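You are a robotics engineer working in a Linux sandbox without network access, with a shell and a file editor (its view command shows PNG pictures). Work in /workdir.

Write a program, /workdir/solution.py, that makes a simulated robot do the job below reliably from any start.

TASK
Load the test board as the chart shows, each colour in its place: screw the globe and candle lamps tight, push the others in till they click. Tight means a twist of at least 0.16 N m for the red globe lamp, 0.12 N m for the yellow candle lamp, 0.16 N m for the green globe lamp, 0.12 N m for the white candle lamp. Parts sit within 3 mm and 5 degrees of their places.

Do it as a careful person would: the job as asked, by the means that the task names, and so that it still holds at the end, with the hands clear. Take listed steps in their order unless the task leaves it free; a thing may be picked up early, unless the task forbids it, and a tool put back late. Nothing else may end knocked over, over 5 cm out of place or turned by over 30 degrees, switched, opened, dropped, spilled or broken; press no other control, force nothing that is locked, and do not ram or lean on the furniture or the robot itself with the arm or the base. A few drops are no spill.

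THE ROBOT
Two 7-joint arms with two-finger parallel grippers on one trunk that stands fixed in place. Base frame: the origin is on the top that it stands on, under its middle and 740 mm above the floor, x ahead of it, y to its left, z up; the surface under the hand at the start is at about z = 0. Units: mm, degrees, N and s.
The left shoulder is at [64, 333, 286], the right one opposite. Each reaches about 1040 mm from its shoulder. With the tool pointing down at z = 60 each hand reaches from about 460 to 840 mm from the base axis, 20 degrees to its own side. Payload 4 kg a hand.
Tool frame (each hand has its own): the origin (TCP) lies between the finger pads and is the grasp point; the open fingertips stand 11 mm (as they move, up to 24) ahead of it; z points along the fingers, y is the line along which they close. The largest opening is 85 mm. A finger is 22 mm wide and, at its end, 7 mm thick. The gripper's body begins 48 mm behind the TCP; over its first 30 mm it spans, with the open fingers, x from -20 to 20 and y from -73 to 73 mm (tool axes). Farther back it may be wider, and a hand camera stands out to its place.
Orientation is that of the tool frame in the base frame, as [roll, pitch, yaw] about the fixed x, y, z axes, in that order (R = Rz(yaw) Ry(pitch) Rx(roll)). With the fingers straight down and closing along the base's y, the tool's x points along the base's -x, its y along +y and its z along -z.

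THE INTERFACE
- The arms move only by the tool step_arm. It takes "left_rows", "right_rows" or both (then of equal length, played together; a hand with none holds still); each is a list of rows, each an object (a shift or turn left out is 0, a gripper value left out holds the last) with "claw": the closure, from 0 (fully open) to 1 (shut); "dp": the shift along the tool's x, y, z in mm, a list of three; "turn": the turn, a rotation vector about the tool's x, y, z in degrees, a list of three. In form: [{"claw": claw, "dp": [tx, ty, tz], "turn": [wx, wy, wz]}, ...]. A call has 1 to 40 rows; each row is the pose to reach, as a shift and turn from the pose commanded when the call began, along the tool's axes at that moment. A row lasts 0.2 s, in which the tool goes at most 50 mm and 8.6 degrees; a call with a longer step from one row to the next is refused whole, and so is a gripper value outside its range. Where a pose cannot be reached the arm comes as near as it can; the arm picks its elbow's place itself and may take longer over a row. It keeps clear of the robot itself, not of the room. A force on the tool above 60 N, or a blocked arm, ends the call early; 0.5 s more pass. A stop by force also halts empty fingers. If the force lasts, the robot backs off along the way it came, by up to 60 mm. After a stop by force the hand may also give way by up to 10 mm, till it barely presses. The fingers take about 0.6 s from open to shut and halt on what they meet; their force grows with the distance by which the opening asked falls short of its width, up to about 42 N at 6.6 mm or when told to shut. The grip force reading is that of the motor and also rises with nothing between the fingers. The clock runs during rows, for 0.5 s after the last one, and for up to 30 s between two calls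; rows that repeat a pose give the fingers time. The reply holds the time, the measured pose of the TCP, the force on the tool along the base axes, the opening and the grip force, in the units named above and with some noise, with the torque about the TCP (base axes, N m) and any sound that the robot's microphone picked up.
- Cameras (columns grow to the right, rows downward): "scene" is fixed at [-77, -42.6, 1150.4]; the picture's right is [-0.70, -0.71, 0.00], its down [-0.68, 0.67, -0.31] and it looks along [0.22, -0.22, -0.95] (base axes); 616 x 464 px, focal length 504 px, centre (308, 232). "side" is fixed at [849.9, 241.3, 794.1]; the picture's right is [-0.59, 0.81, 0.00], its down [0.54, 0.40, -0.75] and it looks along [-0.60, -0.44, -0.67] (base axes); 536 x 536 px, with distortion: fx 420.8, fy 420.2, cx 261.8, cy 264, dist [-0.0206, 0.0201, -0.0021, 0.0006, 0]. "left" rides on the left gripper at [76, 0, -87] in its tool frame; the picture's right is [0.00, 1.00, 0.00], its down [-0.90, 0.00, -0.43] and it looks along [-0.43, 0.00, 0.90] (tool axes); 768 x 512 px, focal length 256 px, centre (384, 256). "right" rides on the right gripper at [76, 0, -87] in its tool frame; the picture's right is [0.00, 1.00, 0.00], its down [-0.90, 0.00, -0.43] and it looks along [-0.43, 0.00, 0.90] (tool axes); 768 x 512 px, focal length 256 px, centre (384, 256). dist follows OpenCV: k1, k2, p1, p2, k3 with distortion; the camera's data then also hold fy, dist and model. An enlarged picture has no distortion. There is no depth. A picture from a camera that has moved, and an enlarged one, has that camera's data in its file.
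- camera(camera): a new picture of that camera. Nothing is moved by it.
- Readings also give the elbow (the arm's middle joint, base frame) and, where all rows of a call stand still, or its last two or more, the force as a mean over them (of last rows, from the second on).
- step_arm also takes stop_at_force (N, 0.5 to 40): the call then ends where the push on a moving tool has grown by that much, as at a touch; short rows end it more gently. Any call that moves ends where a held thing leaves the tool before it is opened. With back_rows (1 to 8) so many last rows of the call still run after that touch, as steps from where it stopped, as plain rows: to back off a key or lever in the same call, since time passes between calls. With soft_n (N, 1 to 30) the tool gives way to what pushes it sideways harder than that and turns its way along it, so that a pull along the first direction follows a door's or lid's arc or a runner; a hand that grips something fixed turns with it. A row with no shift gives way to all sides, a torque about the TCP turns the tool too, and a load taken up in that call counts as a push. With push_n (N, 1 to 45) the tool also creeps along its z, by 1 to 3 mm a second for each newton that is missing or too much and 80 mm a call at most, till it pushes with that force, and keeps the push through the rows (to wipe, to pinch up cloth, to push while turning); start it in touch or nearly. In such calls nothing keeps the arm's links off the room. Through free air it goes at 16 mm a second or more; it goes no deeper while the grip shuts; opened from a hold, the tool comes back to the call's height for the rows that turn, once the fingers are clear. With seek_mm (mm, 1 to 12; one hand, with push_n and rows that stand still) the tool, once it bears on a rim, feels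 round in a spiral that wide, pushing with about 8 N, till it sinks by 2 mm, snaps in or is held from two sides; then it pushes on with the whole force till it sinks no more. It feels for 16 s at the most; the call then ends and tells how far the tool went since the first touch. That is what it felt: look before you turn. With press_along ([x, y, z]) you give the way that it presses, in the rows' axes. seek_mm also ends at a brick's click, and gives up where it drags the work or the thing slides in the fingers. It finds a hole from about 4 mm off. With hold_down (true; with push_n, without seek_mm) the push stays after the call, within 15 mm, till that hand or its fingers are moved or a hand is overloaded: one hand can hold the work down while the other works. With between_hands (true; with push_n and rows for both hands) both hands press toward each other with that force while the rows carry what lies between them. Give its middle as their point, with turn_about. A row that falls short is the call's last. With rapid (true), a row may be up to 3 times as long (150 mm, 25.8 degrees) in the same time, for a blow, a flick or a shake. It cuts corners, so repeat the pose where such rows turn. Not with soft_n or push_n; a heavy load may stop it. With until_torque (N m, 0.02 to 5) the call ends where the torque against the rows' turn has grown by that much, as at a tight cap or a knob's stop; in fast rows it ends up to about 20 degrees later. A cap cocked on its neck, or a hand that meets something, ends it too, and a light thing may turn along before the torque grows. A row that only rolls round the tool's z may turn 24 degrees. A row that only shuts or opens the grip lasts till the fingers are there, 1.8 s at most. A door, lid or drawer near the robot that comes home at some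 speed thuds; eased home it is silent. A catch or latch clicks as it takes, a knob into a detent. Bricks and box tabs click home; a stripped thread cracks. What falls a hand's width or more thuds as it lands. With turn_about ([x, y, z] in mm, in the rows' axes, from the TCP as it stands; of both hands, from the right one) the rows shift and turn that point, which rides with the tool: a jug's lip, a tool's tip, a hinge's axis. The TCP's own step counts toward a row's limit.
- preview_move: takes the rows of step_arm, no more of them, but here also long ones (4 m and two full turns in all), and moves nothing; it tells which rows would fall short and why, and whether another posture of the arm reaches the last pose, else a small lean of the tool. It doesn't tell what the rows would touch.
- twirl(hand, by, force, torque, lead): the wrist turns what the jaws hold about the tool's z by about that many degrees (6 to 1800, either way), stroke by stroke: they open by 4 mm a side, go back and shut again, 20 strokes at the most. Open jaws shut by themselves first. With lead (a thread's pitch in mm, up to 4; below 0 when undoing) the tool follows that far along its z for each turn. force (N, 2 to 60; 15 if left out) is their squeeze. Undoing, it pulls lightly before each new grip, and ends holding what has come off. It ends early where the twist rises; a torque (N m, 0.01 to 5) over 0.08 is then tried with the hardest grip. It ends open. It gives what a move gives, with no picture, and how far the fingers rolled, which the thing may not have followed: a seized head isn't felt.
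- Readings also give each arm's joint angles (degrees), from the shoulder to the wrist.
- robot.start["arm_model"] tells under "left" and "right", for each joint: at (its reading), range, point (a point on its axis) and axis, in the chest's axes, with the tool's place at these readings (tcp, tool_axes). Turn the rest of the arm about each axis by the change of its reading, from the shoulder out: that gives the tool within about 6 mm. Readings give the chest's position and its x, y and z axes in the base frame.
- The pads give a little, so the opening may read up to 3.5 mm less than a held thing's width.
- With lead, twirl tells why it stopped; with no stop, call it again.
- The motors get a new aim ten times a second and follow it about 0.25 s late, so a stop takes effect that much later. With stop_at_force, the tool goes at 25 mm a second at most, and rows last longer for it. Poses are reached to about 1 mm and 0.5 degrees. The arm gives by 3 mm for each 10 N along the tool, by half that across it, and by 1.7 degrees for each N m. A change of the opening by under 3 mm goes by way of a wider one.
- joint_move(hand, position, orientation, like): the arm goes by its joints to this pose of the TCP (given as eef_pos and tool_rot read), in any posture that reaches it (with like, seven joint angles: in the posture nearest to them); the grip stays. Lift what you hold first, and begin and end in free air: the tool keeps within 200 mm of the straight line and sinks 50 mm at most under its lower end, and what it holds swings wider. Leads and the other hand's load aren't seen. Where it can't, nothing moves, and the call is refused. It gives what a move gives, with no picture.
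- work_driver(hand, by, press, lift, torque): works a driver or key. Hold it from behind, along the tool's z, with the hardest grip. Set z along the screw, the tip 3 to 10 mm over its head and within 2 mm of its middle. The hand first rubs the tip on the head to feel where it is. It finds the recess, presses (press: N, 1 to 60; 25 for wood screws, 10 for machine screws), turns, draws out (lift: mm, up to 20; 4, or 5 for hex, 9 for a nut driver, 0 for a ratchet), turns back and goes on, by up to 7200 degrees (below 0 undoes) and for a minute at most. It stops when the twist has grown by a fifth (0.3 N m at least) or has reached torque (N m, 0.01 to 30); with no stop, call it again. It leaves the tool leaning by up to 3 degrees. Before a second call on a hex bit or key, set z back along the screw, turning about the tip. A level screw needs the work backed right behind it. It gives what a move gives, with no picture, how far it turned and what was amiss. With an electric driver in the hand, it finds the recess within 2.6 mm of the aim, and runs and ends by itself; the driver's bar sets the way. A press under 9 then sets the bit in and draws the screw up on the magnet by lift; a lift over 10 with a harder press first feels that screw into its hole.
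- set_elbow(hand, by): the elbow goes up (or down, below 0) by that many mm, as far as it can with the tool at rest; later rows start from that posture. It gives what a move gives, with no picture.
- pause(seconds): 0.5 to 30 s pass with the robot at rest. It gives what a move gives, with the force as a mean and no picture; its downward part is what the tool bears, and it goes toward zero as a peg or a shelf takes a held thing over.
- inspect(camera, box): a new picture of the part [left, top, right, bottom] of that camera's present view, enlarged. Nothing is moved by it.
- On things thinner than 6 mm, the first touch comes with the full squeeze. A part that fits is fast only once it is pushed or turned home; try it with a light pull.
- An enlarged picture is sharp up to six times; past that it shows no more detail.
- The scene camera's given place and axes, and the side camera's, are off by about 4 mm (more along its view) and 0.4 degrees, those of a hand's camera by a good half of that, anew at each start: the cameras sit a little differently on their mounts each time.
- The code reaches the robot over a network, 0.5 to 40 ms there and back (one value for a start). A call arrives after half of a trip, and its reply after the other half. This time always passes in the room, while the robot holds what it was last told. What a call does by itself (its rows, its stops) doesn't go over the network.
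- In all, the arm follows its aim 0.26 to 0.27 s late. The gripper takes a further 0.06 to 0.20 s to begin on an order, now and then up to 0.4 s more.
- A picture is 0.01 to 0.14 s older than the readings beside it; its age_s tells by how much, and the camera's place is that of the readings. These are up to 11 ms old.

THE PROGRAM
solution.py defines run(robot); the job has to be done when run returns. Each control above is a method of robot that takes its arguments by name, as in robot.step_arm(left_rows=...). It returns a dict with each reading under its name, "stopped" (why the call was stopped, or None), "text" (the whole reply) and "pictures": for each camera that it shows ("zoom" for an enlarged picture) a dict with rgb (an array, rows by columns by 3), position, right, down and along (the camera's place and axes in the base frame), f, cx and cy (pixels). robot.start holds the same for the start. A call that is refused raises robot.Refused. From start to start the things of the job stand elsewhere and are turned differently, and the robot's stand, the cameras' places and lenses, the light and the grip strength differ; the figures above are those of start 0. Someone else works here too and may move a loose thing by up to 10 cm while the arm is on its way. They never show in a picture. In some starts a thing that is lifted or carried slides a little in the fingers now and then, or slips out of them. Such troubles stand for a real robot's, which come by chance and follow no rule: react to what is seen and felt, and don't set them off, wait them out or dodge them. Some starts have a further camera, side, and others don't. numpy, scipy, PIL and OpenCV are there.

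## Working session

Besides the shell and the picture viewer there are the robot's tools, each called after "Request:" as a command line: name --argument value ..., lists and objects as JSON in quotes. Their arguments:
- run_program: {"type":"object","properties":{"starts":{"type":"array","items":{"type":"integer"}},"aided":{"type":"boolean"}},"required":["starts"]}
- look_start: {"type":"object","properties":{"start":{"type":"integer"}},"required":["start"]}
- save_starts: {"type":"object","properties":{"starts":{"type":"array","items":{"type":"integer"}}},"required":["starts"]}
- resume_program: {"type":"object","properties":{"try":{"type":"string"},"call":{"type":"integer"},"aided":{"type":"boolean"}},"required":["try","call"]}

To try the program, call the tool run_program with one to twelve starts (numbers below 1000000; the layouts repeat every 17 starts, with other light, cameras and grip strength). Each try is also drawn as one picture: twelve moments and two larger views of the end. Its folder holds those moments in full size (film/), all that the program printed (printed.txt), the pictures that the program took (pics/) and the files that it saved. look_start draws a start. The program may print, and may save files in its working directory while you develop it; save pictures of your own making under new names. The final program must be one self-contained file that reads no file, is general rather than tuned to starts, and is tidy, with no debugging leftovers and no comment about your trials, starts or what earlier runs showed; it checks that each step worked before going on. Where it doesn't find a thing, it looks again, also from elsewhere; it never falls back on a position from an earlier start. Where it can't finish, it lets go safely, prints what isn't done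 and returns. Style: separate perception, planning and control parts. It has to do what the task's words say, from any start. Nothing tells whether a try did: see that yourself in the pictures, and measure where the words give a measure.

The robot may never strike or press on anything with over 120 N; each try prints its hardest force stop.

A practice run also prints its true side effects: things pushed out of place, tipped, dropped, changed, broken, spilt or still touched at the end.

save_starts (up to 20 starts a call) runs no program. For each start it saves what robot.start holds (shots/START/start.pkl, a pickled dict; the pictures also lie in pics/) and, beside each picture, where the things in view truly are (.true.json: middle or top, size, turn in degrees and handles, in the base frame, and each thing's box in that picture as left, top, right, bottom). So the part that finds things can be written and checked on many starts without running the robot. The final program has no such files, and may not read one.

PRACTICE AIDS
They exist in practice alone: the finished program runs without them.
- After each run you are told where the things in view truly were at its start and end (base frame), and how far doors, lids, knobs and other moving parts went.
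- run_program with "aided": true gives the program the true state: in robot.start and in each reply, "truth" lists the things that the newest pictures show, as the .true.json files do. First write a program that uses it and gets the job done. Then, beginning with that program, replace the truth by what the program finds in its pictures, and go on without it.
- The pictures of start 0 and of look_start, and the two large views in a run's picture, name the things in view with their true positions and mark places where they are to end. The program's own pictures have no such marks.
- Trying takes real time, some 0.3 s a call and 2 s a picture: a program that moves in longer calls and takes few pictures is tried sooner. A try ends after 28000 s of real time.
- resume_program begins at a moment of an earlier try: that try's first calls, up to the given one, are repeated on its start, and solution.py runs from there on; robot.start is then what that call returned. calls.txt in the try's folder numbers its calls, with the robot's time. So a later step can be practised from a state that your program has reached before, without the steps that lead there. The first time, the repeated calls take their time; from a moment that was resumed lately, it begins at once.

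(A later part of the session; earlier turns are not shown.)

Request:
run_program --starts '[103,105,106,107,108,111,113,114,115,116,117,118]'

```text
start 103: the program ran to its end; ended at 880 s after 562 calls; force stops 0; side effects: none; picture: runs/021_start103/film.png
truly, at the start (base frame, mm): blue spot lamp middle [359.0, -641.0, 24.0], turned 173.0 degrees; orange spot lamp middle [378.0, -65.0, 24.0], turned -115.0 degrees; pink capsule lamp middle [294.0, -343.0, 27.0], turned -108.0 degrees; purple capsule lamp middle [120.0, 17.0, 29.0], turned 95.0 degrees; red globe lamp middle [415.0, -315.0, 44.0], turned 7.0 degrees; yellow candle lamp middle [532.0, 244.0, 47.0], turned 15.0 degrees; green globe lamp middle [85.0, 169.0, 44.0], turned -37.0 degrees; black tube lamp middle [420.0, 58.0, 51.0], turned -20.0 degrees; teal tube lamp middle [407.0, -203.0, 51.0], turned 47.0 degrees; loading chart middle [573.0, -138.0, 133.0], turned -94.0 degrees; parts crate middle [620.0, -610.0, 45.0], turned -92.0 degrees; lamp carrier middle [329.0, -455.0, 13.0], turned -89.0 degrees; lamp carrier middle [310.0, 165.0, 13.0], turned -90.0 degrees
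truly, at the end (base frame, mm): blue spot lamp middle [249.0, -120.0, 52.0], turned -92.0 degrees; orange spot lamp middle [249.0, -240.0, 52.0], turned -91.0 degrees; pink capsule lamp middle [249.0, -60.0, 57.0], turned 91.0 degrees; purple capsule lamp middle [249.0, -180.0, 57.0], turned 90.0 degrees; red globe lamp middle [325.0, -24.0, 72.0], turned 51.0 degrees; yellow candle lamp middle [325.0, -108.0, 75.0], turned -29.0 degrees; green globe lamp middle [325.0, -192.0, 72.0], turned -95.0 degrees; white candle lamp middle [325.0, -276.0, 75.0], turned -157.0 degrees; black tube lamp middle [249.0, 0.0, 79.0], turned -90.0 degrees; teal tube lamp middle [249.0, -300.0, 79.0], turned 90.0 degrees
Setback: no clear way was found.
All lamps are in their sockets.

start 105: the program ran to its end; ended at 882 s after 569 calls; force stops 0; side effects: none; picture: runs/021_start105/film.png
truly, at the start (base frame, mm): blue spot lamp middle [379.0, -273.0, 24.0], turned 33.0 degrees; orange spot lamp middle [117.0, 431.0, 24.0], turned -100.0 degrees; pink capsule lamp middle [47.0, -165.0, 29.0], turned -159.0 degrees; purple capsule lamp middle [195.0, 421.0, 29.0], turned -162.0 degrees; red globe lamp middle [157.0, -92.0, 44.0], turned -92.0 degrees; yellow candle lamp middle [171.0, 518.0, 47.0], turned -105.0 degrees; green globe lamp middle [271.0, 442.0, 22.0], turned 148.0 degrees; white candle lamp middle [142.0, -239.0, 47.0], turned -97.0 degrees; black tube lamp middle [426.0, 208.0, 51.0], turned 14.0 degrees; teal tube lamp middle [429.0, -115.0, 51.0], turned 117.0 degrees; loading chart middle [575.0, 120.0, 133.0], turned -94.0 degrees; lamp carrier middle [310.0, -115.0, 13.0], turned -90.0 degrees; parts crate middle [620.0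, -260.0, 45.0], turned -92.0 degrees; lamp carrier middle [338.0, 541.0, 13.0], turned -101.0 degrees
truly, at the end (base frame, mm): blue spot lamp middle [249.0, 230.0, 52.0], turned 91.0 degrees; orange spot lamp middle [249.0, 110.0, 52.0], turned 90.0 degrees; pink capsule lamp middle [249.0, 290.0, 57.0], turned -91.0 degrees; purple capsule lamp middle [249.0, 170.0, 57.0], turned -90.0 degrees; red globe lamp middle [325.0, 326.0, 72.0], turned -16.0 degrees; yellow candle lamp middle [325.0, 242.0, 75.0], turned -98.0 degrees; green globe lamp middle [325.0, 158.0, 72.0], turned -114.0 degrees; white candle lamp middle [325.0, 74.0, 75.0], turned -50.0 degrees; black tube lamp middle [249.0, 350.0, 79.0], turned 90.0 degrees; teal tube lamp middle [249.0, 50.0, 79.0], turned 90.0 degrees
All lamps are in their sockets.

start 106: the program ran to its end; ended at 789 s after 522 calls; force stops 0; side effects: none; picture: runs/021_start106/film.png
truly, at the start (base frame, mm): blue spot lamp middle [198.0, -558.0, 24.0], turned 8.0 degrees; orange spot lamp middle [251.0, 63.0, 24.0], turned 73.0 degrees; pink capsule lamp middle [228.0, -624.0, 29.0], turned 109.0 degrees; purple capsule lamp middle [439.0, 118.0, 29.0], turned -120.0 degrees; red globe lamp middle [402.0, -296.0, 44.0], turned 64.0 degrees; yellow candle lamp middle [358.0, 309.0, 47.0], turned 54.0 degrees; green globe lamp middle [80.0, 107.0, 44.0], turned -18.0 degrees; white candle lamp middle [191.0, -461.0, 18.0], turned -152.0 degrees; black tube lamp middle [417.0, -55.0, 51.0], turned -15.0 degrees; teal tube lamp middle [412.0, -405.0, 51.0], turned -161.0 degrees; loading chart middle [580.0, -208.0, 133.0], turned -99.0 degrees; lamp carrier middle [310.0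, 165.0, 13.0], turned -90.0 degrees; lamp carrier middle [310.0, -465.0, 13.0], turned -90.0 degrees
truly, at the end (base frame, mm): blue spot lamp middle [249.0, -120.0, 52.0], turned 90.0 degrees; orange spot lamp middle [249.0, -240.0, 52.0], turned -90.0 degrees; pink capsule lamp middle [249.0, -60.0, 57.0], turned -90.0 degrees; purple capsule lamp middle [249.0, -180.0, 57.0], turned -89.0 degrees; red globe lamp middle [325.0, -24.0, 72.0], turned 107.0 degrees; yellow candle lamp middle [325.0, -108.0, 75.0], turned 4.0 degrees; green globe lamp middle [325.0, -192.0, 72.0], turned -70.0 degrees; white candle lamp middle [325.0, -276.0, 75.0], turned 11.0 degrees; black tube lamp middle [249.0, 0.0, 79.0], turned 90.0 degrees; teal tube lamp middle [249.0, -300.0, 79.0], turned -90.0 degrees
All lamps are in their sockets.

start 107: the program ran to its end; ended at 948 s after 640 calls; force stops 0; side effects: none; picture: runs/021_start107/film.png
truly, at the start (base frame, mm): blue spot lamp middle [464.0, -218.0, 24.0], turned 136.0 degrees; orange spot lamp middle [234.0, 437.0, 30.0], turned 0.0 degrees; pink capsule lamp middle [212.0, -97.0, 35.0], turned 29.0 degrees; purple capsule lamp middle [386.0, 217.0, 29.0], turned -169.0 degrees; red globe lamp middle [381.0, -108.0, 44.0], turned -29.0 degrees; yellow candle lamp middle [189.0, 285.0, 47.0], turned -131.0 degrees; green globe lamp middle [423.0, 555.0, 44.0], turned -45.0 degrees; white candle lamp middle [188.0, 74.0, 47.0], turned 36.0 degrees; black tube lamp middle [428.0, 284.0, 8.0], turned -160.0 degrees; teal tube lamp middle [457.0, -131.0, 51.0], turned 81.0 degrees; loading chart middle [573.0, 199.0, 133.0], turned -73.0 degrees; lamp carrier middle [189.0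, -129.0, 13.0], turned -73.0 degrees; lamp carrier middle [271.0, 522.0, 13.0], turned -71.0 degrees; parts crate middle [620.0, -260.0, 45.0], turned -92.0 degrees
truly, at the end (base frame, mm): blue spot lamp middle [249.0, 230.0, 52.0], turned -90.0 degrees; orange spot lamp middle [249.0, 110.0, 52.0], turned -88.0 degrees; pink capsule lamp middle [249.0, 290.0, 57.0], turned 88.0 degrees; purple capsule lamp middle [249.0, 170.0, 57.0], turned 90.0 degrees; red globe lamp middle [325.0, 326.0, 72.0], turned 26.0 degrees; yellow candle lamp middle [325.0, 242.0, 75.0], turned -4.0 degrees; green globe lamp middle [325.0, 158.0, 72.0], turned -101.0 degrees; white candle lamp middle [325.0, 74.0, 75.0], turned 48.0 degrees; black tube lamp middle [249.0, 350.0, 79.0], turned -91.0 degrees; teal tube lamp middle [249.0, 50.0, 79.0], turned 90.0 degrees
All lamps are in their sockets.

start 108: the program ran to its end; ended at 953 s after 656 calls; force stops 0; side effects: none; picture: runs/021_start108/film.png
truly, at the start (base frame, mm): blue spot lamp middle [190.0, -592.0, 24.0], turned -109.0 degrees; orange spot lamp middle [498.0, 79.0, 24.0], turned -74.0 degrees; pink capsule lamp middle [480.0, -622.0, 29.0], turned 27.0 degrees; purple capsule lamp middle [179.0, -69.0, 29.0], turned 110.0 degrees; red globe lamp middle [388.0, -204.0, 44.0], turned 37.0 degrees; yellow candle lamp middle [399.0, 229.0, 47.0], turned 11.0 degrees; green globe lamp middle [138.0, 93.0, 44.0], turned -164.0 degrees; white candle lamp middle [297.0, -735.0, 47.0], turned -171.0 degrees; black tube lamp middle [84.0, 24.0, 51.0], turned 130.0 degrees; teal tube lamp middle [412.0, -274.0, 51.0], turned 12.0 degrees; lamp carrier middle [310.0, -565.0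, 13.0], turned -90.0 degrees; loading chart middle [573.0, -244.0, 133.0], turned -86.0 degrees; parts crate middle [620.0, -710.0, 45.0], turned -92.0 degrees; lamp carrier middle [310.0, 65.0, 13.0], turned -90.0 degrees
truly, at the end (base frame, mm): blue spot lamp middle [249.0, -220.0, 52.0], turned -90.0 degrees; orange spot lamp middle [249.0, -340.0, 52.0], turned -87.0 degrees; pink capsule lamp middle [249.0, -160.0, 57.0], turned 91.0 degrees; purple capsule lamp middle [249.0, -280.0, 57.0], turned 91.0 degrees; red globe lamp middle [325.0, -124.0, 72.0], turned 56.0 degrees; yellow candle lamp middle [325.0, -208.0, 75.0], turned -14.0 degrees; green globe lamp middle [325.0, -292.0, 72.0], turned 129.0 degrees; white candle lamp middle [325.0, -376.0, 75.0], turned -116.0 degrees; black tube lamp middle [249.0, -100.0, 79.0], turned 90.0 degrees; teal tube lamp middle [249.0, -400.0, 79.0], turned -90.0 degrees
Setback: no way was found to move the black tube lamp.
Setback: the orange spot lamp could not be measured.
Setback: no way was found to move the black tube lamp.
All lamps are in their sockets.

start 111: the program ran to its end; ended at 1530 s after 1006 calls; force stops 0; side effects: none; picture: runs/021_start111/film.png
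truly, at the start (base frame, mm): blue spot lamp middle [216.0, -360.0, 24.0], turned 84.0 degrees; orange spot lamp middle [212.0, 65.0, 24.0], turned -67.0 degrees; pink capsule lamp middle [556.0, -326.0, 29.0], turned 42.0 degrees; purple capsule lamp middle [209.0, 315.0, 29.0], turned -5.0 degrees; red globe lamp middle [337.0, -347.0, 36.0], turned -155.0 degrees; yellow candle lamp middle [506.0, 222.0, 47.0], turned -9.0 degrees; green globe lamp middle [403.0, 90.0, 44.0], turned -109.0 degrees; white candle lamp middle [238.0, -618.0, 47.0], turned 104.0 degrees; black tube lamp middle [421.0, 289.0, 51.0], turned 86.0 degrees; teal tube lamp middle [131.0, -510.0, 51.0], turned -143.0 degrees; loading chart middle [552.0, -45.0, 133.0], turned -90.0 degrees; lamp carrier middle [310.0, 165.0, 13.0], turned -90.0 degrees; lamp carrier middle [310.0, -465.0, 13.0], turned -90.0 degrees; parts crate middle [620.0, -610.0, 45.0], turned -92.0 degrees
truly, at the end (base frame, mm): blue spot lamp middle [163.0, -427.0, 24.0], turned -96.0 degrees; orange spot lamp middle [249.0, -240.0, 52.0], turned -87.0 degrees; pink capsule lamp middle [249.0, -60.0, 57.0], turned 91.0 degrees; purple capsule lamp middle [249.0, -180.0, 57.0], turned 90.0 degrees; red globe lamp middle [325.0, -24.0, 72.0], turned 23.0 degrees; yellow candle lamp middle [325.0, -108.0, 75.0], turned -39.0 degrees; green globe lamp middle [325.0, -192.0, 72.0], turned -138.0 degrees; white candle lamp middle [325.0, -276.0, 75.0], turned 177.0 degrees; black tube lamp middle [249.0, 0.0, 79.0], turned 90.0 degrees; teal tube lamp middle [249.0, -300.0, 79.0], turned -90.0 degrees
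Setback: the blue spot lamp could not be measured.
Setback: the blue spot lamp was not found.
Setback: the blue spot lamp was not found.
Setback: the blue spot lamp was not found.
Setback: the blue spot lamp was not found.
Setback: the blue spot lamp was not found.
Setback: the blue spot lamp was not found.
Setback: the blue spot lamp was not found.
Setback: the blue spot lamp was not found.
Setback: the blue spot lamp was not found.
Not done: blue spot lamp.

start 113: the program ran to its end; ended at 1473 s after 852 calls; force stops 0; side effects: none; picture: runs/021_start113/film.png
truly, at the start (base frame, mm): blue spot lamp middle [126.0, -187.0, 24.0], turned -1.0 degrees; orange spot lamp middle [309.0, 413.0, 30.0], turned 88.0 degrees; pink capsule lamp middle [407.0, 123.0, 29.0], turned -119.0 degrees; purple capsule lamp middle [420.0, 282.0, 29.0], turned -11.0 degrees; red globe lamp middle [404.0, -153.0, 44.0], turned 16.0 degrees; yellow candle lamp middle [374.0, 287.0, 47.0], turned 169.0 degrees; green globe lamp middle [344.0, 537.0, 44.0], turned -145.0 degrees; white candle lamp middle [180.0, 3.0, 47.0], turned 162.0 degrees; black tube lamp middle [423.0, 482.0, 51.0], turned -4.0 degrees; teal tube lamp middle [217.0, -155.0, 8.0], turned -178.0 degrees; loading chart middle [581.0, 77.0, 133.0], turned -100.0 degrees; lamp carrier middle [310.0, 415.0, 13.0], turned -90.0 degrees; lamp carrier middle [310.0, -215.0, 13.0], turned -90.0 degrees
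truly, at the end (base frame, mm): blue spot lamp middle [249.0, 130.0, 52.0], turned 89.0 degrees; orange spot lamp middle [249.0, 10.0, 52.0], turned 91.0 degrees; pink capsule lamp middle [249.0, 190.0, 57.0], turned -90.0 degrees; purple capsule lamp middle [249.0, 70.0, 57.0], turned -90.0 degrees; red globe lamp middle [404.0, -153.0, 44.0], turned 16.0 degrees; yellow candle lamp middle [325.0, 142.0, 75.0], turned -156.0 degrees; green globe lamp middle [325.0, 58.0, 72.0], turned -112.0 degrees; white candle lamp middle [325.0, -26.0, 75.0], turned 143.0 degrees; black tube lamp middle [249.0, 250.0, 79.0], turned -90.0 degrees; teal tube lamp middle [249.0, -50.0, 79.0], turned -90.0 degrees
Setback: the red globe lamp could not be measured.
Setback: the red globe lamp could not be measured.
Setback: the red globe lamp could not be measured.
Setback: the red globe lamp could not be measured.
Setback: the red globe lamp could not be measured.
Setback: the red globe lamp could not be measured.
Setback: the green globe lamp could not be measured.
Setback: the red globe lamp could not be measured.
Setback: the red globe lamp could not be measured.
Setback: the red globe lamp could not be measured.
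Setback: the red globe lamp could not be measured.
Not done: red globe lamp.

start 114: the program ran to its end; ended at 735 s after 477 calls; force stops 0; side effects: none; picture: runs/021_start114/film.png
truly, at the start (base frame, mm): blue spot lamp middle [393.0, 31.0, 24.0], turned 173.0 degrees; orange spot lamp middle [242.0, 557.0, 30.0], turned -40.0 degrees; pink capsule lamp middle [461.0, -88.0, 29.0], turned -12.0 degrees; purple capsule lamp middle [401.0, 434.0, 29.0], turned -55.0 degrees; red globe lamp middle [140.0, 175.0, 20.0], turned 102.0 degrees; yellow candle lamp middle [399.0, 350.0, 47.0], turned 16.0 degrees; green globe lamp middle [428.0, 505.0, 44.0], turned -148.0 degrees; white candle lamp middle [88.0, 42.0, 47.0], turned 82.0 degrees; black tube lamp middle [381.0, 280.0, 51.0], turned 61.0 degrees; teal tube lamp middle [154.0, 17.0, 51.0], turned 79.0 degrees; loading chart middle [556.0, 192.0, 133.0], turned -84.0 degrees; lamp carrier middle [268.0, 472.0, 13.0], turned -88.0 degrees; lamp carrier middle [310.0, -165.0, 13.0], turned -90.0 degrees
truly, at the end (base frame, mm): blue spot lamp middle [249.0, 180.0, 52.0], turned -90.0 degrees; orange spot lamp middle [249.0, 60.0, 52.0], turned -91.0 degrees; pink capsule lamp middle [249.0, 240.0, 57.0], turned 91.0 degrees; purple capsule lamp middle [249.0, 120.0, 57.0], turned -90.0 degrees; red globe lamp middle [325.0, 276.0, 72.0], turned -30.0 degrees; yellow candle lamp middle [325.0, 192.0, 75.0], turned -93.0 degrees; green globe lamp middle [325.0, 108.0, 72.0], turned 158.0 degrees; white candle lamp middle [325.0, 24.0, 75.0], turned 111.0 degrees; black tube lamp middle [249.0, 300.0, 79.0], turned 90.0 degrees; teal tube lamp middle [249.0,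 0.0, 79.0], turned 90.0 degrees
All lamps are in their sockets.

start 115: the program ran to its end; ended at 910 s after 558 calls; force stops 0; side effects: none; picture: runs/021_start115/film.png
truly, at the start (base frame, mm): blue spot lamp middle [182.0, -546.0, 24.0], turned -113.0 degrees; orange spot lamp middle [513.0, 279.0, 24.0], turned 78.0 degrees; pink capsule lamp middle [206.0, -330.0, 29.0], turned -42.0 degrees; purple capsule lamp middle [362.0, 350.0, 35.0], turned 54.0 degrees; red globe lamp middle [403.0, 20.0, 44.0], turned -137.0 degrees; green globe lamp middle [172.0, 319.0, 44.0], turned -129.0 degrees; white candle lamp middle [291.0, -502.0, 47.0], turned 12.0 degrees; black tube lamp middle [434.0, 345.0, 51.0], turned -153.0 degrees; teal tube lamp middle [406.0, -349.0, 51.0], turned -144.0 degrees; loading chart middle [594.0, -95.0, 133.0], turned -102.0 degrees; lamp carrier middle [310.0, 265.0, 13.0], turned -90.0 degrees; lamp carrier middle [310.0, -365.0, 13.0], turned -90.0 degrees; parts crate middle [620.0, -510.0, 45.0], turned -92.0 degrees
truly, at the end (base frame, mm): blue spot lamp middle [249.0, -20.0, 52.0], turned 89.0 degrees; orange spot lamp middle [249.0, -140.0, 52.0], turned 91.0 degrees; pink capsule lamp middle [249.0, 40.0, 57.0], turned -90.0 degrees; purple capsule lamp middle [249.0, -80.0, 57.0], turned -89.0 degrees; red globe lamp middle [325.0, 76.0, 72.0], turned -127.0 degrees; yellow candle lamp middle [325.0, -8.0, 75.0], turned -84.0 degrees; green globe lamp middle [325.0, -92.0, 72.0], turned 53.0 degrees; white candle lamp middle [325.0, -176.0, 75.0], turned 85.0 degrees; black tube lamp middle [249.0, 100.0, 79.0], turned 90.0 degrees; teal tube lamp middle [249.0, -200.0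, 79.0], turned -91.0 degrees
All lamps are in their sockets.

start 116: the program ran to its end; ended at 945 s after 610 calls; force stops 0; side effects: none; picture: runs/021_start116/film.png
truly, at the start (base frame, mm): blue spot lamp middle [278.0, -345.0, 24.0], turned -119.0 degrees; orange spot lamp middle [504.0, 399.0, 24.0], turned -164.0 degrees; pink capsule lamp middle [441.0, -45.0, 29.0], turned 44.0 degrees; purple capsule lamp middle [431.0, 346.0, 29.0], turned -39.0 degrees; red globe lamp middle [155.0, -257.0, 44.0], turned -45.0 degrees; yellow candle lamp middle [451.0, 596.0, 47.0], turned -91.0 degrees; green globe lamp middle [170.0, 383.0, 44.0], turned 134.0 degrees; white candle lamp middle [426.0, 76.0, 47.0], turned 133.0 degrees; black tube lamp middle [341.0, 624.0, 8.0], turned -175.0 degrees; teal tube lamp middle [279.0, -194.0, 57.0], turned -13.0 degrees; lamp carrier middle [310.0, 465.0, 13.0], turned -90.0 degrees; loading chart middle [584.0, 89.0, 133.0], turned -86.0 degrees; lamp carrier middle [280.0, -151.0, 13.0], turned -90.0 degrees; parts crate middle [620.0, -310.0, 45.0], turned -92.0 degrees
truly, at the end (base frame, mm): blue spot lamp middle [249.0, 180.0, 52.0], turned 90.0 degrees; orange spot lamp middle [249.0, 60.0, 52.0], turned 90.0 degrees; pink capsule lamp middle [249.0, 240.0, 57.0], turned 90.0 degrees; purple capsule lamp middle [249.0, 120.0, 57.0], turned -90.0 degrees; red globe lamp middle [325.0, 276.0, 72.0], turned 32.0 degrees; yellow candle lamp middle [325.0, 192.0, 75.0], turned 123.0 degrees; green globe lamp middle [325.0, 108.0, 72.0], turned -11.0 degrees; white candle lamp middle [325.0, 24.0, 75.0], turned 148.0 degrees; black tube lamp middle [249.0, 300.0, 79.0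], turned 90.0 degrees; teal tube lamp middle [249.0, 0.0, 79.0], turned 90.0 degrees
All lamps are in their sockets.

start 117: the program ran to its end; ended at 920 s after 606 calls; force stops 0; side effects: none; picture: runs/021_start117/film.png
truly, at the start (base frame, mm): blue spot lamp middle [320.0, -178.0, 30.0], turned 134.0 degrees; orange spot lamp middle [148.0, 256.0, 24.0], turned 104.0 degrees; pink capsule lamp middle [136.0, -103.0, 29.0], turned -43.0 degrees; purple capsule lamp middle [204.0, 468.0, 29.0], turned 139.0 degrees; red globe lamp middle [254.0, -425.0, 44.0], turned -159.0 degrees; yellow candle lamp middle [438.0, 384.0, 47.0], turned -167.0 degrees; green globe lamp middle [422.0, 297.0, 20.0], turned -98.0 degrees; white candle lamp middle [424.0, -335.0, 47.0], turned 79.0 degrees; black tube lamp middle [313.0, 351.0, 57.0], turned 32.0 degrees; teal tube lamp middle [112.0, -165.0, 51.0], turned 126.0 degrees; loading chart middle [536.0, -34.0, 133.0], turned -80.0 degrees; lamp carrier middle [310.0, 365.0, 13.0], turned -90.0 degrees; parts crate middle [620.0, -410.0, 45.0], turned -92.0 degrees; lamp carrier middle [310.0, -265.0, 13.0], turned -90.0 degrees
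truly, at the end (base frame, mm): blue spot lamp middle [249.0, 80.0, 52.0], turned 90.0 degrees; orange spot lamp middle [249.0, -40.0, 52.0], turned 90.0 degrees; pink capsule lamp middle [249.0, 140.0, 57.0], turned -90.0 degrees; purple capsule lamp middle [249.0, 20.0, 57.0], turned 90.0 degrees; red globe lamp middle [325.0, 176.0, 72.0], turned 11.0 degrees; yellow candle lamp middle [325.0, 92.0, 75.0], turned 149.0 degrees; green globe lamp middle [325.0, 8.0, 72.0], turned -89.0 degrees; white candle lamp middle [325.0, -76.0, 75.0], turned 134.0 degrees; black tube lamp middle [249.0, 200.0, 79.0], turned -90.0 degrees; teal tube lamp middle [249.0, -100.0, 79.0], turned 90.0 degrees
All lamps are in their sockets.

start 118: the program ran to its end; ended at 942 s after 583 calls; force stops 0; side effects: none; picture: runs/021_start118/film.png
truly, at the start (base frame, mm): blue spot lamp middle [288.0, -355.0, 17.0], turned -40.0 degrees; orange spot lamp middle [386.0, 175.0, 24.0], turned 104.0 degrees; pink capsule lamp middle [152.0, -76.0, 29.0], turned 166.0 degrees; purple capsule lamp middle [145.0, 370.0, 29.0], turned 110.0 degrees; red globe lamp middle [320.0, -213.0, 44.0], turned -56.0 degrees; yellow candle lamp middle [115.0, 126.0, 47.0], turned 157.0 degrees; green globe lamp middle [450.0, 287.0, 44.0], turned 79.0 degrees; white candle lamp middle [228.0, -396.0, 47.0], turned 15.0 degrees; black tube lamp middle [141.0, 271.0, 51.0], turned -59.0 degrees; teal tube lamp middle [234.0, -279.0, 51.0], turned 53.0 degrees; loading chart middle [585.0, -82.0, 133.0], turned -82.0 degrees; lamp carrier middle [362.0, -328.0, 13.0], turned -94.0 degrees; lamp carrier middle [310.0, 315.0, 13.0], turned -90.0 degrees; parts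 crate middle [620.0, -460.0, 45.0], turned -92.0 degrees
truly, at the end (base frame, mm): blue spot lamp middle [249.0, 30.0, 52.0], turned 89.0 degrees; orange spot lamp middle [249.0, -90.0, 52.0], turned 90.0 degrees; pink capsule lamp middle [249.0, 90.0, 57.0], turned -90.0 degrees; purple capsule lamp middle [249.0, -30.0, 57.0], turned -91.0 degrees; red globe lamp middle [325.0, 126.0, 72.0], turned -24.0 degrees; yellow candle lamp middle [325.0, 42.0, 75.0], turned 139.0 degrees; green globe lamp middle [325.0, -42.0, 72.0], turned 40.0 degrees; white candle lamp middle [325.0, -126.0, 75.0], turned 23.0 degrees; black tube lamp middle [249.0, 150.0, 79.0], turned 90.0 degrees; teal tube lamp middle [249.0, -150.0, 79.0], turned 90.0 degrees
All lamps are in their sockets.
```

```bash
cd /workdir; ls runs/021_start113/pics | wc -l; ls runs/021_start113/pics | head -50 | tr '\n' ' '; echo; ls runs/021_start111/pics | wc -l; cat runs/021_start113/pics/$(ls runs/021_start113/pics | grep json | sed -n 30p)
```

```text
438
000_left.json 000_left.png 000_right.json 000_right.png 000_scene.json 000_scene.png 000_side.json 000_side.png 002_left.json 002_left.png 003_right.json 003_right.png 004_scene.json 004_scene.png 016_left.json 016_left.png 019_left.json 019_left.png 022_left.json 022_left.png 026_left.json 026_left.png 029_left.json 029_left.png 033_left.json 033_left.png 039_right.json 039_right.png 042_right.json 042_right.png 045_right.json 045_right.png 049_zoom.json 049_zoom.png 052_zoom.json 052_zoom.png 058_zoom.json 058_zoom.png 065_zoom.json 065_zoom.png 068_zoom.json 068_zoom.png 073_zoom.json 073_zoom.png 081_right.json 081_right.png 082_zoom.json 082_zoom.png 086_zoom.json 086_zoom.png 
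512
{"position": [633.8, -618.6, 425.5], "right": [-0.0047, -1.0, -0.0064], "down": [-0.9014, 0.0015, 0.433], "along": [-0.433, 0.0078, -0.9014], "f": 256.0, "cx": 384.0, "cy": 256.0, "age_s": 0.03}
```

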